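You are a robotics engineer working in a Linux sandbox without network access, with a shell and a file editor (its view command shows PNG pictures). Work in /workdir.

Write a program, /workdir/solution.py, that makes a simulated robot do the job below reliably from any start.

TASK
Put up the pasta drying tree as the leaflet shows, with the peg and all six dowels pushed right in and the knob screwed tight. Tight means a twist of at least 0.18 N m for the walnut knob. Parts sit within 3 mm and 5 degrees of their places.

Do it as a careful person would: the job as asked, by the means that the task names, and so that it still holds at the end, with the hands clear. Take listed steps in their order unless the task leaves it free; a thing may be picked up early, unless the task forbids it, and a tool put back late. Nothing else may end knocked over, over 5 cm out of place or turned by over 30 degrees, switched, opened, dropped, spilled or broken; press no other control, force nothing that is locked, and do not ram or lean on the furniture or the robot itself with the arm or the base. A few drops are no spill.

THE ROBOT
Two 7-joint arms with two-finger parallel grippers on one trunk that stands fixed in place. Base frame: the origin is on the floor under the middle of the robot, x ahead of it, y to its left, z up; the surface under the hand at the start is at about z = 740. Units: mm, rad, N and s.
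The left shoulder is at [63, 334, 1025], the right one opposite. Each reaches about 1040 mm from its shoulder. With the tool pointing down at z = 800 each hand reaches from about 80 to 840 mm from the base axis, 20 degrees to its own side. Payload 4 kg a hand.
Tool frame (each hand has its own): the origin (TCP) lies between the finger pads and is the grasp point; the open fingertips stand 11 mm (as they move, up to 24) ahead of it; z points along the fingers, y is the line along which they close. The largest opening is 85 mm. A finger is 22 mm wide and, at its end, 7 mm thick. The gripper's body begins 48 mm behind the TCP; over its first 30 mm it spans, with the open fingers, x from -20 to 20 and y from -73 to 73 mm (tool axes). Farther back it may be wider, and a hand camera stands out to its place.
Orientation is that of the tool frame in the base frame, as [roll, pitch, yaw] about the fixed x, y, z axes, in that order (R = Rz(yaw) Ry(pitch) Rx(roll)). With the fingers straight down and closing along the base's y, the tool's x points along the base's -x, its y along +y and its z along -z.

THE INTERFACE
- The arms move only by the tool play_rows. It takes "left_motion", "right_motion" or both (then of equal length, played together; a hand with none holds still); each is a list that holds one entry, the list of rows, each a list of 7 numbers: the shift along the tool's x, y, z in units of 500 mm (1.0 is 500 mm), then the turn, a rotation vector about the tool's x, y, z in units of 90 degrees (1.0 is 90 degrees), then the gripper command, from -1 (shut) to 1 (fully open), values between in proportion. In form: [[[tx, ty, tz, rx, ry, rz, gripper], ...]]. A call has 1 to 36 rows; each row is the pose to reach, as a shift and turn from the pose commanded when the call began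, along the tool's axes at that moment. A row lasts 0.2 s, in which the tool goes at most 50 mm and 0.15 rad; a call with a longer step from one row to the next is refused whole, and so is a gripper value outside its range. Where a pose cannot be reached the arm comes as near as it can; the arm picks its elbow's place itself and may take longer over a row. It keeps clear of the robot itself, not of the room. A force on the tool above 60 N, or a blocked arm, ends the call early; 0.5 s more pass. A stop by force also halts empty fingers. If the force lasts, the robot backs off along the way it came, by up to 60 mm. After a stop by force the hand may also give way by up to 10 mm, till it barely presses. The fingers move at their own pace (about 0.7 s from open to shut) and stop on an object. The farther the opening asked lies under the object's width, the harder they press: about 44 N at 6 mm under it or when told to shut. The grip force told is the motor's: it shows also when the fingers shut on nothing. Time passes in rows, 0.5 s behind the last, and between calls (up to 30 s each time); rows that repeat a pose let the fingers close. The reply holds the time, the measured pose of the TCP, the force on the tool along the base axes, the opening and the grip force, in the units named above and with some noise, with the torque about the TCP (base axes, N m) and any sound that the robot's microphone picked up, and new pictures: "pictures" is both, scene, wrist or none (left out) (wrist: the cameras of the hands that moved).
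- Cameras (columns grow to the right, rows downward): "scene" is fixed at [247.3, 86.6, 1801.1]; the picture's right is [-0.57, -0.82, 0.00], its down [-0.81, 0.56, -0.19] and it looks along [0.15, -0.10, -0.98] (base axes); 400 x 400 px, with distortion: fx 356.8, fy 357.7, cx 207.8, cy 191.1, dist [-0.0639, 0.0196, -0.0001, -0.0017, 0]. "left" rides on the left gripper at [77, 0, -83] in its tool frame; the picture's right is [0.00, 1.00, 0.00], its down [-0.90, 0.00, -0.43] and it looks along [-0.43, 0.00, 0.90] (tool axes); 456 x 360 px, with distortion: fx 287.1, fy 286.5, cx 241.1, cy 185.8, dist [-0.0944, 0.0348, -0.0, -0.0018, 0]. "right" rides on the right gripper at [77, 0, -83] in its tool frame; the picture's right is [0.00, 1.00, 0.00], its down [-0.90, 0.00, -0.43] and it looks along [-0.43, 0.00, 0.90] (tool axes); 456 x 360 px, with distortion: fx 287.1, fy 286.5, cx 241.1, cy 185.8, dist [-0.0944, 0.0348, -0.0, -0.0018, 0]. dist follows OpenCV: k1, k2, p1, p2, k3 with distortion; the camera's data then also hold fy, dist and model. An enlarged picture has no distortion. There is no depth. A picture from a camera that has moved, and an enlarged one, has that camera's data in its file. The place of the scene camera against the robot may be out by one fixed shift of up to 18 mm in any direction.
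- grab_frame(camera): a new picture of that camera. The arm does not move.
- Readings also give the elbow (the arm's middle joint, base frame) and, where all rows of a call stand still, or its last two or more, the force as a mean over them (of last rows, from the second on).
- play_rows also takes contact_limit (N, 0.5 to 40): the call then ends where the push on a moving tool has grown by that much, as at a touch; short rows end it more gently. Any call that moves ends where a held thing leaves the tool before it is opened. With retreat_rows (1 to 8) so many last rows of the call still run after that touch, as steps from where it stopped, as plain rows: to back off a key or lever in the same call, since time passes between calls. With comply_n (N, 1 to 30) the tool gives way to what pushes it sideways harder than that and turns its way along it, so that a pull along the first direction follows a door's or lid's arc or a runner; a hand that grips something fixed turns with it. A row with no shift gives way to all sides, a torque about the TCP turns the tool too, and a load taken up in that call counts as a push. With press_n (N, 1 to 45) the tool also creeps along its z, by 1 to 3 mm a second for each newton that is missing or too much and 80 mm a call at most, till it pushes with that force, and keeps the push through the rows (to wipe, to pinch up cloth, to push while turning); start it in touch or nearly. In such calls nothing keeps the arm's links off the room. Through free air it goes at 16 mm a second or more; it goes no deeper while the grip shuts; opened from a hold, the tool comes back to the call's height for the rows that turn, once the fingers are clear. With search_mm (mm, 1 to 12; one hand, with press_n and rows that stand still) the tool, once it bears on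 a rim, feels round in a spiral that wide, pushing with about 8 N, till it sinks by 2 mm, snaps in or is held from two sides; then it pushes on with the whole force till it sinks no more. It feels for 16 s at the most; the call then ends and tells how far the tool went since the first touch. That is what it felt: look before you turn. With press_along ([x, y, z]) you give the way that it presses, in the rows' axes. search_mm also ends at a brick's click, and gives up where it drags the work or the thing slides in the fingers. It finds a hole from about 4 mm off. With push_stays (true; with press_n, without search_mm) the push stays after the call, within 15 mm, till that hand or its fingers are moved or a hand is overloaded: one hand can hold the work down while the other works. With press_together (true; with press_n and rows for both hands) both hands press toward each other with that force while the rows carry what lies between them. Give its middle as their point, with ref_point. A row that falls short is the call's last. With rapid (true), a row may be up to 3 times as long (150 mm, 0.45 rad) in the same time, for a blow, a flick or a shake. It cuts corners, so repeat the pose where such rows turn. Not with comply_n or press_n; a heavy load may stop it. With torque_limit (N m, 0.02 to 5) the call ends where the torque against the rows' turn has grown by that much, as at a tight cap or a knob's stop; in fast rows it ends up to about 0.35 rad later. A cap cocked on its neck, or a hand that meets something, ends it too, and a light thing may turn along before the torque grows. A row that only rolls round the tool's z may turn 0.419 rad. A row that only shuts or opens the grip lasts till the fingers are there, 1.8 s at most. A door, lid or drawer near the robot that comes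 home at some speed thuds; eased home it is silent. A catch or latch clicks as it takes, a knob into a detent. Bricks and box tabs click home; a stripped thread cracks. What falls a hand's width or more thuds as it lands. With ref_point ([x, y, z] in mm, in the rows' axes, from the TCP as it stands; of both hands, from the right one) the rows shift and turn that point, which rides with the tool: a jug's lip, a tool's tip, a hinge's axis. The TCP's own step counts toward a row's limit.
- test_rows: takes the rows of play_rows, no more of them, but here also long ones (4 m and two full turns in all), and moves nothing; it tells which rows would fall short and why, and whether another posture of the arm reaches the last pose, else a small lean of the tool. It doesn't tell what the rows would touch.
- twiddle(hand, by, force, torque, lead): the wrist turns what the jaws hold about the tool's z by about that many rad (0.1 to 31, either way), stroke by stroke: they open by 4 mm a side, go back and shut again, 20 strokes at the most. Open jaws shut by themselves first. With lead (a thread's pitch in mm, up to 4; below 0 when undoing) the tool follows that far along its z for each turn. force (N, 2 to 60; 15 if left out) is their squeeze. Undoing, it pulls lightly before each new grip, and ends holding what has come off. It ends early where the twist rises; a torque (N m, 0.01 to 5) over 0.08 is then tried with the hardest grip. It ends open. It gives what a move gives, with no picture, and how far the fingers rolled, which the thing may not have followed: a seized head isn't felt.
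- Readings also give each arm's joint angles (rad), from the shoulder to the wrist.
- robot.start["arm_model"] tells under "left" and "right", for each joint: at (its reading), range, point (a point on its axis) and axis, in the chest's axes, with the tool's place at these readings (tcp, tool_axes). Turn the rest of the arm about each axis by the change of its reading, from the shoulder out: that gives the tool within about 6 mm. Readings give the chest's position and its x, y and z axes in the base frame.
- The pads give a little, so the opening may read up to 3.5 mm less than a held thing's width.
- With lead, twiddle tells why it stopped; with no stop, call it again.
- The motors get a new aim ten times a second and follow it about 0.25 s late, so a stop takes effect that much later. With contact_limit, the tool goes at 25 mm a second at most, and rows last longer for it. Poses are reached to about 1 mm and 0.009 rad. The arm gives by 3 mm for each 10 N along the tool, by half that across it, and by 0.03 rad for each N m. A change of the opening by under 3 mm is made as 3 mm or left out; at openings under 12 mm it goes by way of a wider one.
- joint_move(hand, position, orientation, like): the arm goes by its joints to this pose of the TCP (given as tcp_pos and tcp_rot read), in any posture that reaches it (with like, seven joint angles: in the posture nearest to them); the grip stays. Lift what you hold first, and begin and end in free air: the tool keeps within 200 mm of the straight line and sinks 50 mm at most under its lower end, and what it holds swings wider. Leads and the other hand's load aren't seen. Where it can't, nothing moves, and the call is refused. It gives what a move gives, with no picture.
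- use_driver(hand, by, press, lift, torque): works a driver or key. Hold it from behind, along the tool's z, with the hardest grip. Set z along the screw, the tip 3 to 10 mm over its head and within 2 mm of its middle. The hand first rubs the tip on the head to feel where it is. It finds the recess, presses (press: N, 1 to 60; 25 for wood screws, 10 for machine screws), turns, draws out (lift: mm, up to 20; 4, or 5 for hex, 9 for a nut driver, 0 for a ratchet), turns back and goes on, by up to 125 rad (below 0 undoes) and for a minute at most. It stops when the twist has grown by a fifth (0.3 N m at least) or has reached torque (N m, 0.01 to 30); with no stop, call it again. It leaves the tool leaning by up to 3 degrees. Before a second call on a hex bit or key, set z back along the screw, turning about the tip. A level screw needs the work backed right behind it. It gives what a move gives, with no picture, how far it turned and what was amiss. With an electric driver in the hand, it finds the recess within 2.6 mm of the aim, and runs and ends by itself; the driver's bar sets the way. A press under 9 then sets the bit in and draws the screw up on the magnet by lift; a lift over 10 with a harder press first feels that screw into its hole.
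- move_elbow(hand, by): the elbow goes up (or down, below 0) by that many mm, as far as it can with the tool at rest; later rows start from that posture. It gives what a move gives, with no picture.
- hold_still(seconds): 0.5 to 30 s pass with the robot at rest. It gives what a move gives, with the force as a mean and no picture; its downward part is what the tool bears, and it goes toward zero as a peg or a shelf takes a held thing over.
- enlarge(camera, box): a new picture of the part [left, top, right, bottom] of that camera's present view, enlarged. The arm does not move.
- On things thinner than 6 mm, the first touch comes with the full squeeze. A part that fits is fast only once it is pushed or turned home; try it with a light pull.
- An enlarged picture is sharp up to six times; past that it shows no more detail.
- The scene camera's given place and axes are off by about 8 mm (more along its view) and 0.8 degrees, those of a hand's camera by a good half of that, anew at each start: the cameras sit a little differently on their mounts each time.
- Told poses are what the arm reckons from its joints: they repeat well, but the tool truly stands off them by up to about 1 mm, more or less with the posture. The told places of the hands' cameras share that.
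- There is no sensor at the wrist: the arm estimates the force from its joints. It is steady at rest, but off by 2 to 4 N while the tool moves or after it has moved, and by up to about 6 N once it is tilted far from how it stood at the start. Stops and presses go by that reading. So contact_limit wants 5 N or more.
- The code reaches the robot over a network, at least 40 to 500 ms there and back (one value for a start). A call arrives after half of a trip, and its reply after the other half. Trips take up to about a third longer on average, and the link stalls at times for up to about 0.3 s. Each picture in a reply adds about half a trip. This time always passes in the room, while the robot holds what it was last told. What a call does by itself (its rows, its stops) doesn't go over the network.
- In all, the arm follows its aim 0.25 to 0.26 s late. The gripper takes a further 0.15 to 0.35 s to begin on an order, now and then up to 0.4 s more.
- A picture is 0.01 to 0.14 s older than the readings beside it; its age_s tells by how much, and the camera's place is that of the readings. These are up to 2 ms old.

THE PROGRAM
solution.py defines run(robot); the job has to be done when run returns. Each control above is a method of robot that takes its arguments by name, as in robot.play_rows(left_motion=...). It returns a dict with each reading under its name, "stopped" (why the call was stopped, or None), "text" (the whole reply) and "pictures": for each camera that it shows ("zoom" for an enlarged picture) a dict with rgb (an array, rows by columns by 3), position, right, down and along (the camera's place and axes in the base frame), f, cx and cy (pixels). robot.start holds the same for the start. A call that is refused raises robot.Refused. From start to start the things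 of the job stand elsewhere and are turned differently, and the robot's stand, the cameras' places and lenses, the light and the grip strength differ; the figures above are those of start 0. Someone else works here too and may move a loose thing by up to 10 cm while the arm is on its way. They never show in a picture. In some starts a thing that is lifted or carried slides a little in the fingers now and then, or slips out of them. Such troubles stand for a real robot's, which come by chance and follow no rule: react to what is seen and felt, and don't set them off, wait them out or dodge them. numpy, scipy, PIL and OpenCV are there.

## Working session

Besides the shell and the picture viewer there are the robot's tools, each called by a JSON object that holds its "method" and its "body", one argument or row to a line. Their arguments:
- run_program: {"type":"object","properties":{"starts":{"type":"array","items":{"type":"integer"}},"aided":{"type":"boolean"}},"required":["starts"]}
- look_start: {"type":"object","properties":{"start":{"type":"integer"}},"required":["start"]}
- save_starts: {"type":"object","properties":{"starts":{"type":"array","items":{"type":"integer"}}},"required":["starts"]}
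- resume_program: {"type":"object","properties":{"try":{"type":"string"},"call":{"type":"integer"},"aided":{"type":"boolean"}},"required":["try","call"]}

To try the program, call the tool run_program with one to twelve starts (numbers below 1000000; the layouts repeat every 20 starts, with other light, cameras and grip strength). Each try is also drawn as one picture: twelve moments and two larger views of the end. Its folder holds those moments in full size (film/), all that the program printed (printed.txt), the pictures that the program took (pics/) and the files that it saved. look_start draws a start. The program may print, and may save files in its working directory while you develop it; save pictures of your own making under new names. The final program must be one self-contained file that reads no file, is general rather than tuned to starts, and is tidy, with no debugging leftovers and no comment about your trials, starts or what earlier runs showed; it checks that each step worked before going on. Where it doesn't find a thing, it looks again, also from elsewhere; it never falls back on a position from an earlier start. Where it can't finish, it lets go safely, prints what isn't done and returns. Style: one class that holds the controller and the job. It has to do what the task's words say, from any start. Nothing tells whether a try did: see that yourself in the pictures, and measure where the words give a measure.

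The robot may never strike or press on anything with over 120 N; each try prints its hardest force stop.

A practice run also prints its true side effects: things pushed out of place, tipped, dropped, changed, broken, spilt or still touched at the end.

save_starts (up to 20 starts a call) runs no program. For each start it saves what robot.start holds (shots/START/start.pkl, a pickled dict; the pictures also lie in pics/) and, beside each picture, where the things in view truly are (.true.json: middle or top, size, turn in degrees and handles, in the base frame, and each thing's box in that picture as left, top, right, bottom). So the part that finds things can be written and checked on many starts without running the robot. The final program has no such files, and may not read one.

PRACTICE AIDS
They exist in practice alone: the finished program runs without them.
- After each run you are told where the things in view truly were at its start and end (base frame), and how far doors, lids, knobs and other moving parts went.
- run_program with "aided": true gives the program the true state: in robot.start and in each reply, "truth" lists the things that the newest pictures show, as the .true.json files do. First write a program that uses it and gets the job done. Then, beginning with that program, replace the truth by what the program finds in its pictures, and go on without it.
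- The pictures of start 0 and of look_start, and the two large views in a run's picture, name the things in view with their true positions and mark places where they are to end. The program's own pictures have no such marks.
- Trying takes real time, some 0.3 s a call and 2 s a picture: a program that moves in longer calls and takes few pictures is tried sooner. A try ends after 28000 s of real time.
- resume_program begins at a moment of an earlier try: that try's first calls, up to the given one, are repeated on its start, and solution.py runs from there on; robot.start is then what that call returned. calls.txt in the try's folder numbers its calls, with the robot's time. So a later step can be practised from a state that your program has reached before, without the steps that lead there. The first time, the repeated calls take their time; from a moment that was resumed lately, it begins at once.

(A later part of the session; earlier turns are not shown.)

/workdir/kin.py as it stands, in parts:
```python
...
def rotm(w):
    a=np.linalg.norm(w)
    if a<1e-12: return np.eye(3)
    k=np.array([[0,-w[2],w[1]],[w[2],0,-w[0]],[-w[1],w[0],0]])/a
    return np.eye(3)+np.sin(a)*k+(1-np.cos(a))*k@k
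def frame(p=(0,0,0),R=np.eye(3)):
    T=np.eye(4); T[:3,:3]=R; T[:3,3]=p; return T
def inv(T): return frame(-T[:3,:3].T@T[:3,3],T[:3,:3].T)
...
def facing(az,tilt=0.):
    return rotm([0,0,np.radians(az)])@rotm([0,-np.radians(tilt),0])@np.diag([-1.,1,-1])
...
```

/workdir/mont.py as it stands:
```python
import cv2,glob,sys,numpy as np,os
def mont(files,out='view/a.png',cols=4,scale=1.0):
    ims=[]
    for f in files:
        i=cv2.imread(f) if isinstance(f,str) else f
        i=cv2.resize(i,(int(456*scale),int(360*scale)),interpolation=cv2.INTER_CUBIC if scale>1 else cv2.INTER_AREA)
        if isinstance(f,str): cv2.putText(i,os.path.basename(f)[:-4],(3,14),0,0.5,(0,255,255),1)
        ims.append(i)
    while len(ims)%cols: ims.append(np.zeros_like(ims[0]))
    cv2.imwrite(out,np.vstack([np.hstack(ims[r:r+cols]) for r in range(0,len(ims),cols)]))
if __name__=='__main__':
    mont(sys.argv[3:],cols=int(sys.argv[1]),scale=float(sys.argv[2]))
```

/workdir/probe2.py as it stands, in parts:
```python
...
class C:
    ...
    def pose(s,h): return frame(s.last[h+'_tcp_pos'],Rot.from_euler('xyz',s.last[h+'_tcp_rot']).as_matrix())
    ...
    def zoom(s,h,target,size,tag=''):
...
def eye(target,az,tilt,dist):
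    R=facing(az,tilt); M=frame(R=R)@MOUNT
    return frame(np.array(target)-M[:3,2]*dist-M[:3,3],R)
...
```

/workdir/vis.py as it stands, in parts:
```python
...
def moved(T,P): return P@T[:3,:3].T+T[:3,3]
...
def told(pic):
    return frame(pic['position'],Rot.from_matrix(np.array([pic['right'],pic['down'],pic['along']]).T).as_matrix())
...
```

```bash
cd /workdir
python3 -c "
import json,cv2,numpy as np
from vis import *
def ortho(n,origin,ex,ez):
    j=json.load(open(f'runs/004_start0/pics/{n}.json')); im=cv2.imread(f'runs/004_start0/pics/{n}.png')
    X,Z=np.meshgrid(np.arange(-130,130,.4),np.arange(-240,40,.4))
    P=origin+X[...,None]*ex+Z[...,None]*ez
    Q=moved(inv(told(j)),P); x=Q[...,:2]/Q[...,2:]; r=(x**2).sum(-1)[...,None]; x=x*(1-.0944*r+.0348*r*r)
    o=cv2.remap(im,(x[...,0]*j['f']+j['cx']).astype('f'),(x[...,1]*j['fy']+j['cy']).astype('f'),cv2.INTER_CUBIC)
    o=(255*(o/255.)**.6).astype('uint8')
    for v in range(-120,130,20): cv2.line(o,(int((v+130)/.4),0),(int((v+130)/.4),700),(0,255,0),1); cv2.putText(o,str(v),(int((v+130)/.4),12),0,.4,(0,0,255))
    for v in range(-220,40,20): cv2.line(o,(0,int((v+240)/.4)),(650,int((v+240)/.4)),(0,255,0),1); cv2.putText(o,str(v),(0,int((v+240)/.4)),0,.4,(0,0,255))
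    return o
cv2.imwrite('view/a.png',ortho('004_right',np.array([480,200,900.]),np.array([-1,0,0.]),np.array([0,0,-1.])))
"
cat > ik2.py <<'EOF'
def ik2(h,T,swivel):
    side=1 if h=='left' else -1
    S=np.array([60,335*side,1025.]); L1,L2,L3=420.8,314.3,309.5
    sg=np.array([-1,1,1,1,1,1,1] if h=='left' else [1,1,-1,1,-1,1,-1])
    W=T[:3,3]-L3*T[:3,2]; d=np.linalg.norm(W-S)
    if d>L1+L2-3 or d<250: return None
    u=(W-S)/d; a=(L1**2-L2**2+d*d)/2/d; up=np.array([0,0,1.])-u*u[2]; up/=np.linalg.norm(up)
    E=S+a*u+np.sqrt(L1**2-a*a)*(rotm(-u*side*np.radians(swivel))@up)
    q=[];R=np.eye(3)
    for v in (E-S,W-E,T[:3,2]):
        v=R.T@v; q+=[np.arctan2(v[1],v[0]),np.arctan2(np.hypot(v[0],v[1]),v[2])]
        R=R@rotm([0,0,q[-2]])@rotm([0,q[-1],0])
    v=-R.T@T[:3,0]
    return np.r_[q,np.arctan2(v[1],v[0])]*sg
LIM=np.array([3.054,2.199,3.054,2.53,3.054,2.042,3.054])
def best(h,T):
    o=[]
    for s in range(0,90,10):
        q=ik2(h,T,s)
        if q is not None and (LIM-abs(q)).min()>0.05: o.append((((s-25)/60)**2+(np.clip(0.4-(LIM-abs(q)),0,None)**2).sum()*10,q))
    return min(o,key=lambda x:x[0])[1] if o else None
EOF
cat kin.py ik2.py probe2.py > solution.py; cat >> solution.py <<'EOF'
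def run(robot):
    c=C(robot)
    def jump(h,T):
        q=best(h,T)
        if q is None: print('no ik'); return False
        try: c.last=robot.joint_move(hand=h,position=list(T[:3,3]),orientation=list(Rot.from_matrix(T[:3,:3]).as_euler('xyz')),like=list(q))
        except robot.Refused as x: print('refused',x); return False
        if c.last['stopped'] or abs(q-c.q(h)).max()>0.15: print(c.last['stopped'],q.round(2),c.q(h))
        return True
    T={}
    def full(h,tag):
        c.last=robot.hold_still(seconds=0.5)
        x=robot.enlarge(camera=h,box=[0,0,456,360])
        c.data.append(dict(tag=tag,hand=h,tcp=c.pose(h),pic=x['pictures']['zoom'],truth=x.get('truth'),opening=c.last[h+'_opening'],q=c.q(h)))
        for k in x['truth']: T[k['name']]=k
    jump('left',frame([470,330,1100],facing(0,-12))); full('left','survey')
    jump('right',frame([450,-320,1100],facing(0,-12))); full('right','survey')
    jump('right',frame([450,-60,1100],facing(0,-12))); full('right','survey')
    def look(h,name,views,d,size,off=(0,0,0),tag=None):
        for az,tilt in views:
            t=np.array(T[name]['centre'])+off
            if jump(h,eye(t,az,tilt,d)):
                x=c.zoom(h,t,size,tag or name)
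                for k in x['truth']: T[k['name']]=k
    look('right','marble foot',[(30,20),(-50,10),(-150,-45),(-230,-25)],230,170)
    look('right','walnut peg',[(-30,0)],220,110)
    look('right','walnut knob',[(-30,0)],220,110)
    look('right','walnut head',[(-30,0)],220,110)
    look('right','beech post',[(0,-5)],280,220)
    pickle.dump(c.data,open('data.pkl','wb'))
EOF
```

```text
(no output)
```

View /workdir/view/a.png

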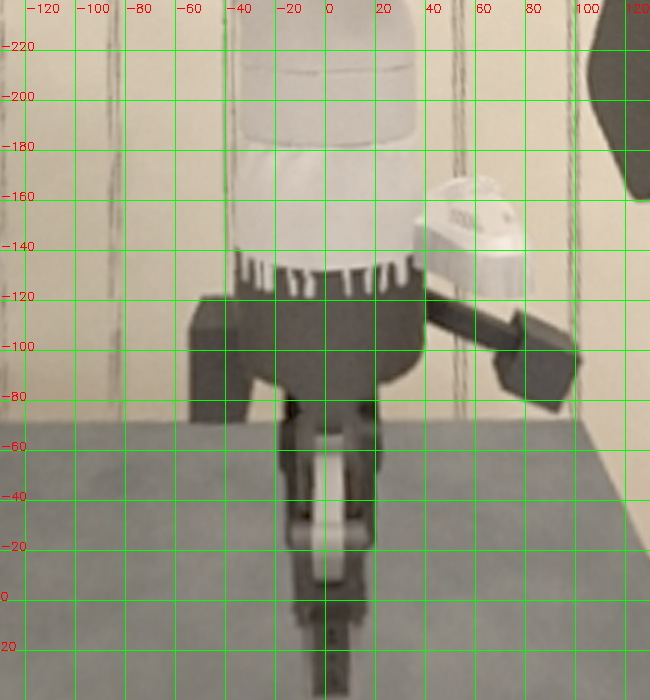

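{"method": "run_program", "body": {
  "starts": [3,6,13,16],
  "aided": true
}}

```text
start 3: the program ran to its end; ended at 69 s after 33 calls; force stops 0; side effects: none; picture: runs/007_start3/film.png
truly, at the start (base frame, mm): marble foot middle [429.0, 50.0, 773.0], turned 89.0 degrees; beech post middle [698.0, -193.0, 751.0], turned -1.0 degrees; walnut peg middle [420.0, -281.0, 748.0], turned 51.0 degrees; walnut head middle [577.0, -56.0, 753.0], turned 122.0 degrees; beech dowel middle [502.0, 346.0, 761.0], turned 7.0 degrees; beech dowel middle [506.0, 313.0, 761.0], turned 7.0 degrees; beech dowel middle [510.0, 279.0, 761.0], turned 7.0 degrees; beech dowel middle [514.0, 245.0, 761.0], turned 7.0 degrees; beech dowel middle [518.0, 211.0, 761.0], turned 7.0 degrees; beech dowel middle [522.0, 178.0, 761.0], turned 7.0 degrees; walnut knob middle [496.0, -163.0, 754.0], turned -93.0 degrees; dowel rest middle [512.0, 262.0, 750.0], turned -83.0 degrees
truly, at the end (base frame, mm): marble foot middle [429.0, 50.0, 773.0], turned 89.0 degrees; beech post middle [698.0, -193.0, 751.0], turned -1.0 degrees; walnut head middle [577.0, -56.0, 753.0], turned 122.0 degrees; beech dowel middle [502.0, 346.0, 761.0], turned 7.0 degrees; beech dowel middle [506.0, 313.0, 761.0], turned 7.0 degrees; beech dowel middle [510.0, 279.0, 761.0], turned 7.0 degrees; beech dowel middle [514.0, 245.0, 761.0], turned 7.0 degrees; beech dowel middle [518.0, 211.0, 761.0], turned 7.0 degrees; beech dowel middle [522.0, 178.0, 761.0], turned 7.0 degrees; walnut knob middle [496.0, -163.0, 754.0], turned -93.0 degrees; leaflet middle [875.0, 55.0, 873.0], turned -104.0 degrees; dowel rest middle [512.0, 262.0, 750.0], turned -83.0 degrees; bag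 of flour middle [965.0, -510.0, 834.0], turned -98.0 degrees

start 6: the program ran to its end; ended at 68 s after 33 calls; force stops 0; side effects: none; picture: runs/007_start6/film.png
truly, at the start (base frame, mm): marble foot middle [698.0, -56.0, 773.0], turned 46.0 degrees; beech post middle [640.0, -306.0, 751.0], turned -1.0 degrees; walnut peg middle [458.0, -311.0, 748.0], turned -97.0 degrees; walnut head middle [485.0, -19.0, 753.0], turned -54.0 degrees; beech dowel middle [579.0, 328.0, 761.0], turned -30.0 degrees; beech dowel middle [562.0, 299.0, 761.0], turned -30.0 degrees; beech dowel middle [545.0, 269.0, 761.0], turned -30.0 degrees; beech dowel middle [528.0, 240.0, 761.0], turned -30.0 degrees; beech dowel middle [511.0, 210.0, 761.0], turned -30.0 degrees; beech dowel middle [494.0, 181.0, 761.0], turned -30.0 degrees; walnut knob middle [770.0, -274.0, 754.0], turned -166.0 degrees; dowel rest middle [536.0, 254.0, 750.0], turned -120.0 degrees
truly, at the end (base frame, mm): marble foot middle [698.0, -56.0, 773.0], turned 46.0 degrees; beech post middle [640.0, -306.0, 751.0], turned -1.0 degrees; walnut peg middle [458.0, -311.0, 748.0], turned -97.0 degrees; walnut head middle [485.0, -19.0, 753.0], turned -54.0 degrees; beech dowel middle [579.0, 328.0, 761.0], turned -30.0 degrees; beech dowel middle [562.0, 299.0, 761.0], turned -30.0 degrees; beech dowel middle [545.0, 269.0, 761.0], turned -30.0 degrees; beech dowel middle [528.0, 240.0, 761.0], turned -30.0 degrees; beech dowel middle [511.0, 210.0, 761.0], turned -30.0 degrees; beech dowel middle [494.0, 181.0, 761.0], turned -30.0 degrees; walnut knob middle [770.0, -274.0, 754.0], turned -166.0 degrees; dowel rest middle [536.0, 254.0, 750.0], turned -120.0 degrees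; leaflet middle [980.0, -157.0, 873.0], turned -91.0 degrees

start 13: the program ran to its end; ended at 76 s after 33 calls; force stops 0; side effects: none; picture: runs/007_start13/film.png
truly, at the start (base frame, mm): marble foot middle [531.0, 109.0, 773.0], turned 75.0 degrees; beech post middle [570.0, -153.0, 751.0], turned -2.0 degrees; walnut peg middle [485.0, -45.0, 748.0], turned 108.0 degrees; walnut head middle [647.0, -104.0, 753.0], turned 180.0 degrees; beech dowel middle [528.0, 510.0, 761.0], turned 10.0 degrees; beech dowel middle [534.0, 477.0, 761.0], turned 10.0 degrees; beech dowel middle [540.0, 443.0, 761.0], turned 10.0 degrees; beech dowel middle [546.0, 410.0, 761.0], turned 10.0 degrees; beech dowel middle [552.0, 376.0, 761.0], turned 10.0 degrees; beech dowel middle [558.0, 343.0, 761.0], turned 10.0 degrees; walnut knob middle [628.0, -197.0, 754.0], turned 101.0 degrees; dowel rest middle [543.0, 426.0, 750.0], turned -80.0 degrees
truly, at the end (base frame, mm): marble foot middle [531.0, 109.0, 773.0], turned 75.0 degrees; beech post middle [570.0, -153.0, 751.0], turned -2.0 degrees; walnut peg middle [485.0, -45.0, 748.0], turned 108.0 degrees; walnut head middle [647.0, -104.0, 753.0], turned 180.0 degrees; beech dowel middle [528.0, 510.0, 761.0], turned 10.0 degrees; beech dowel middle [534.0, 477.0, 761.0], turned 10.0 degrees; beech dowel middle [540.0, 443.0, 761.0], turned 10.0 degrees; beech dowel middle [546.0, 410.0, 761.0], turned 10.0 degrees; beech dowel middle [552.0, 376.0, 761.0], turned 10.0 degrees; beech dowel middle [558.0, 343.0, 761.0], turned 10.0 degrees; walnut knob middle [628.0, -197.0, 754.0], turned 101.0 degrees; dowel rest middle [543.0, 426.0, 750.0], turned -80.0 degrees

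start 16: the program ran to its end; ended at 75 s after 30 calls; force stops 0; side effects: none; picture: runs/007_start16/film.png
truly, at the start (base frame, mm): marble foot middle [336.0, 45.0, 773.0], turned -164.0 degrees; beech post middle [567.0, -304.0, 751.0], turned 19.0 degrees; walnut peg middle [309.0, -287.0, 748.0], turned 85.0 degrees; walnut head middle [500.0, -58.0, 753.0], turned -89.0 degrees; beech dowel middle [503.0, 397.0, 761.0], turned -20.0 degrees; beech dowel middle [491.0, 365.0, 761.0], turned -20.0 degrees; beech dowel middle [479.0, 333.0, 761.0], turned -20.0 degrees; beech dowel middle [468.0, 302.0, 761.0], turned -20.0 degrees; beech dowel middle [456.0, 270.0, 761.0], turned -20.0 degrees; beech dowel middle [444.0, 238.0, 761.0], turned -20.0 degrees; walnut knob middle [382.0, -394.0, 754.0], turned -80.0 degrees; dowel rest middle [473.0, 317.0, 750.0], turned -110.0 degrees; leaflet middle [757.0, 14.0, 873.0], turned -90.0 degrees
truly, at the end (base frame, mm): marble foot middle [336.0, 45.0, 773.0], turned -164.0 degrees; beech post middle [567.0, -304.0, 751.0], turned 19.0 degrees; walnut peg middle [309.0, -287.0, 748.0], turned 85.0 degrees; walnut head middle [500.0, -58.0, 753.0], turned -89.0 degrees; beech dowel middle [503.0, 397.0, 761.0], turned -20.0 degrees; beech dowel middle [491.0, 365.0, 761.0], turned -20.0 degrees; beech dowel middle [479.0, 333.0, 761.0], turned -20.0 degrees; beech dowel middle [468.0, 302.0, 761.0], turned -20.0 degrees; beech dowel middle [456.0, 270.0, 761.0], turned -20.0 degrees; beech dowel middle [444.0, 238.0, 761.0], turned -20.0 degrees; walnut knob middle [382.0, -394.0, 754.0], turned -80.0 degrees; dowel rest middle [473.0, 317.0, 750.0], turned -110.0 degrees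; leaflet middle [757.0, 14.0, 873.0], turned -90.0 degrees
no ik
```

```bash
cd /workdir
cat > d3.py <<'EOF'
from dims import *
ims=[]
def tones(rgb):
    L=np.log(cv2.GaussianBlur(rgb.astype(np.float32),(0,0),1.0)+6)
    red=L[...,0]-L[...,1]; yel=L[...,1]-L[...,2]; lum=L[...,1]
    return red,yel,lum
for s in (3,6,13,16):
    D=pickle.load(open(f'runs/007_start{s}/data.pkl','rb'))
    print(D[0]['pic']['f'],D[0]['pic']['cx'],D[0]['pic']['cy'])
    ims+=[d['pic']['rgb'][...,::-1] for d in D[:3]]
    r,y,l=tones(D[2]['pic']['rgb'])
    ims.append(np.clip(np.dstack([(l-np.median(l))*100+100,(y-np.median(y))*400+60,(r-np.median(r))*600+60]),0,255).astype('uint8'))
mont(ims,cols=4,scale=1)
EOF
python3 d3.py
```

```text
267.8 239.8 185.7
267.8 239.8 185.7
267.8 239.8 185.7
267.8 239.8 185.7
```

View /workdir/view/a.png

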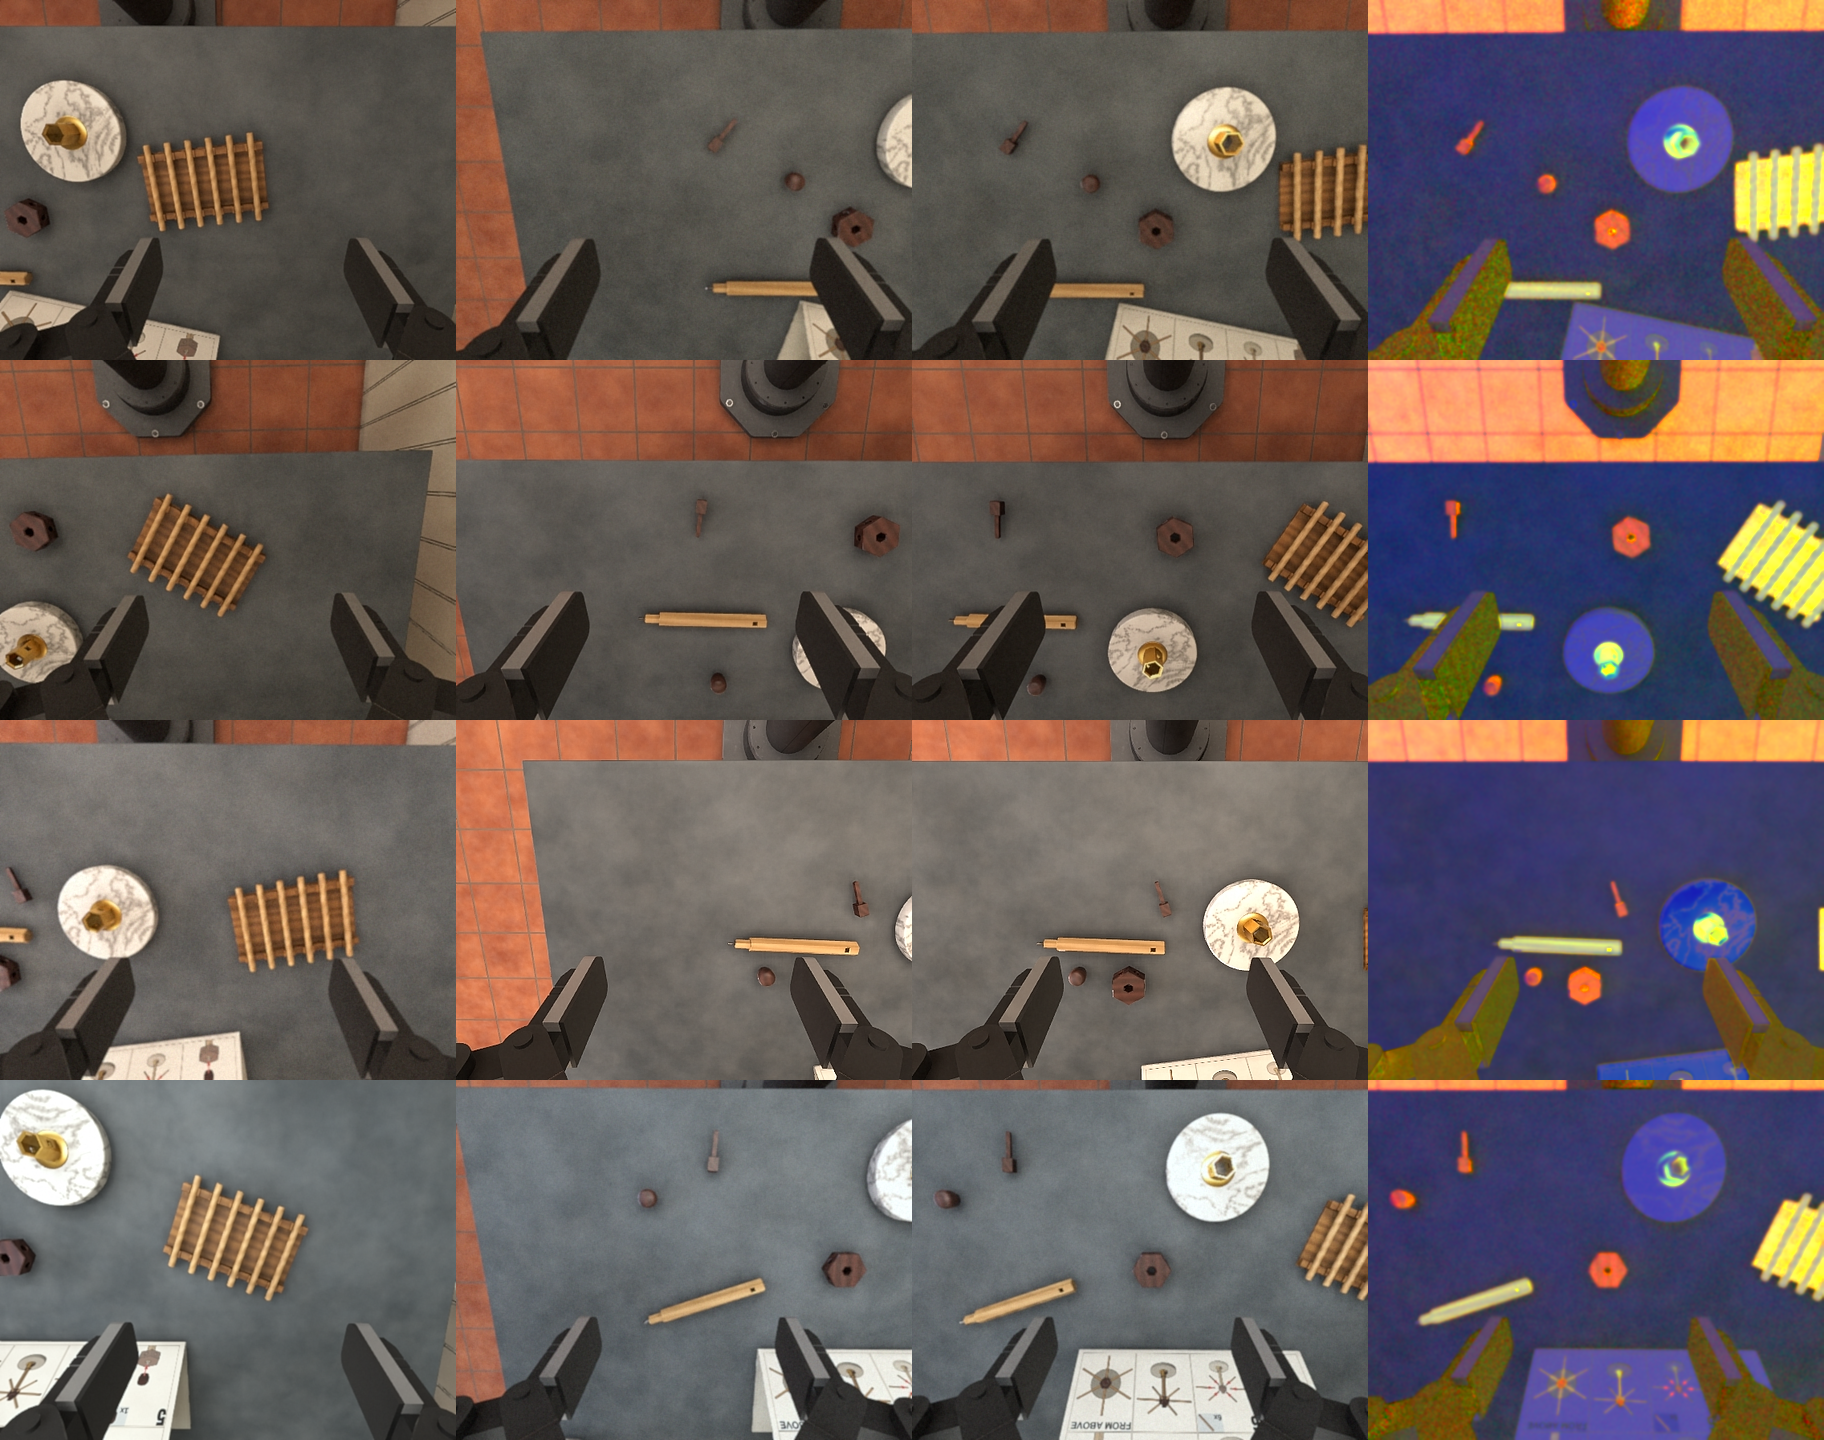

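```bash
cd /workdir; cat > d4.py <<'EOF'
from dims import *
def tones(rgb):
    L=np.log(cv2.GaussianBlur(rgb.astype(np.float32),(0,0),1.0)+6)
    return np.dstack([L[...,0]-L[...,1],L[...,1]-L[...,2],L[...,1]])
rows={}
for s in range(20):
    S=pickle.load(open(f'shots/{s}/start.pkl','rb'))
    import json
    for h in ('left','right'):
        pic=S['pictures'][h]; t=tones(pic['rgb']); t-=np.median(t[:230].reshape(-1,3),0)
        for th in json.load(open(f'shots/{s}/pics/000_{h}.true.json'))['things']:
            l,tp,r,b=th['box']
            if l<2 or tp<2 or r>453 or b>232: continue
            P=t[tp:b,l:r].reshape(-1,3)
            if th['name'].startswith('walnut'): P=P[P[:,0]>np.percentile(P[:,0],70 if 'peg' in th['name'] else 45)]
            elif th['name']=='beech post': P=P[P[:,2]>0.4]
            elif th['name']=='marble foot': P=P[(P[:,2]>0.35)&(P[:,1]<0.2)]
            elif th['name']=='dowel rest':
                P=P[P[:,1]>0.2]; k=np.percentile(P[:,2],[50,80]); rows.setdefault('dowel',[]).append(np.median(P[P[:,2]>k[1]],0)); P=P[P[:,2]<k[0]]
            else: continue
            rows.setdefault(th['name'],[]).append(np.median(P,0))
        rows.setdefault('table sd',[]).append(1.48*np.median(abs(t[:230].reshape(-1,3)),0))
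for k,v in rows.items(): v=np.array(v); print(k,len(v),'min',v.min(0),'med',np.median(v,0),'max',v.max(0))
# finger outline
D=pickle.load(open('runs/005_start7/data.pkl','rb'))
EOF
python3 d4.py
```

```text
Traceback (most recent call last):
  File "/workdir/d4.py", line 12, in <module>
    l,tp,r,b=th['box']
             ~~^^^^^^^
KeyError: 'box'
```

```bash
cd /workdir; sed -i "s/l,tp,r,b=th\['box'\]/l,tp,r,b=th.get('box',[0,0,0,0])/" d4.py; python3 d4.py
```

```text
table sd 40 min [0.006 0.007 0.061] med [0.011 0.013 0.106] max [0.019 0.022 0.166]
marble foot 10 min [0.013 0.025 0.72 ] med [0.055 0.051 0.77 ] max [0.067 0.064 0.795]
beech post 12 min [0.228 0.352 0.433] med [0.243 0.367 0.5  ] max [0.261 0.396 0.538]
walnut peg 12 min [ 0.197  0.047 -0.41 ] med [ 0.246  0.085 -0.258] max [ 0.28   0.105 -0.078]
dowel 14 min [0.186 0.308 0.419] med [0.239 0.347 0.511] max [0.259 0.367 0.631]
dowel rest 14 min [ 0.36   0.391 -0.356] med [ 0.37   0.431 -0.261] max [ 0.387  0.455 -0.141]
walnut knob 11 min [ 0.231  0.04  -0.696] med [ 0.284  0.094 -0.361] max [ 0.326  0.109 -0.253]
walnut head 16 min [ 0.233  0.017 -0.578] med [ 0.305  0.082 -0.332] max [ 0.408  0.162 -0.107]
```

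```bash
cd /workdir; cat > d5.py <<'EOF'
from dims import *
ims=[]
for s in range(20):
    S=pickle.load(open(f'shots/{s}/start.pkl','rb'))
    X,Y=np.meshgrid(np.arange(1300,0,-5.),np.arange(1050,-850,-5.),indexing='ij'); P=np.dstack([X,Y,0*X+740])
    out=np.zeros(X.shape+(3,),'uint8')
    for h in ('scene','right','left'):
        j=S['pictures'][h]; Q=moved(inv(told(j)),P); x=Q[...,:2]/Q[...,2:]; r=(x**2).sum(-1)[...,None]; x=x*(1+j['dist'][0]*r+j['dist'][1]*r*r)
        u=(x[...,0]*j['f']+j['cx']).astype('f');v=(x[...,1]*j['fy']+j['cy']).astype('f')
        o=cv2.remap(j['rgb'][...,::-1],u,v,cv2.INTER_LINEAR); m=(o.sum(2)>0)&(r[...,0]<1.3)&(Q[...,2]>0); out[m]=o[m]
    for y in (600,700,800): cv2.line(out,(int((1050-y)/5),0),(int((1050-y)/5),260),(0,255,0))
    for x in (1000,1100): cv2.line(out,(0,int((1300-x)/5)),(380,int((1300-x)/5)),(0,255,0))
    cv2.putText(out,str(s),(340,250),0,.6,(0,255,255)); ims.append(out)
cv2.imwrite('view/a.png',np.vstack([np.hstack(ims[i:i+5]) for i in range(0,20,5)]))
EOF
python3 d5.py
```

```text
(no output)
```

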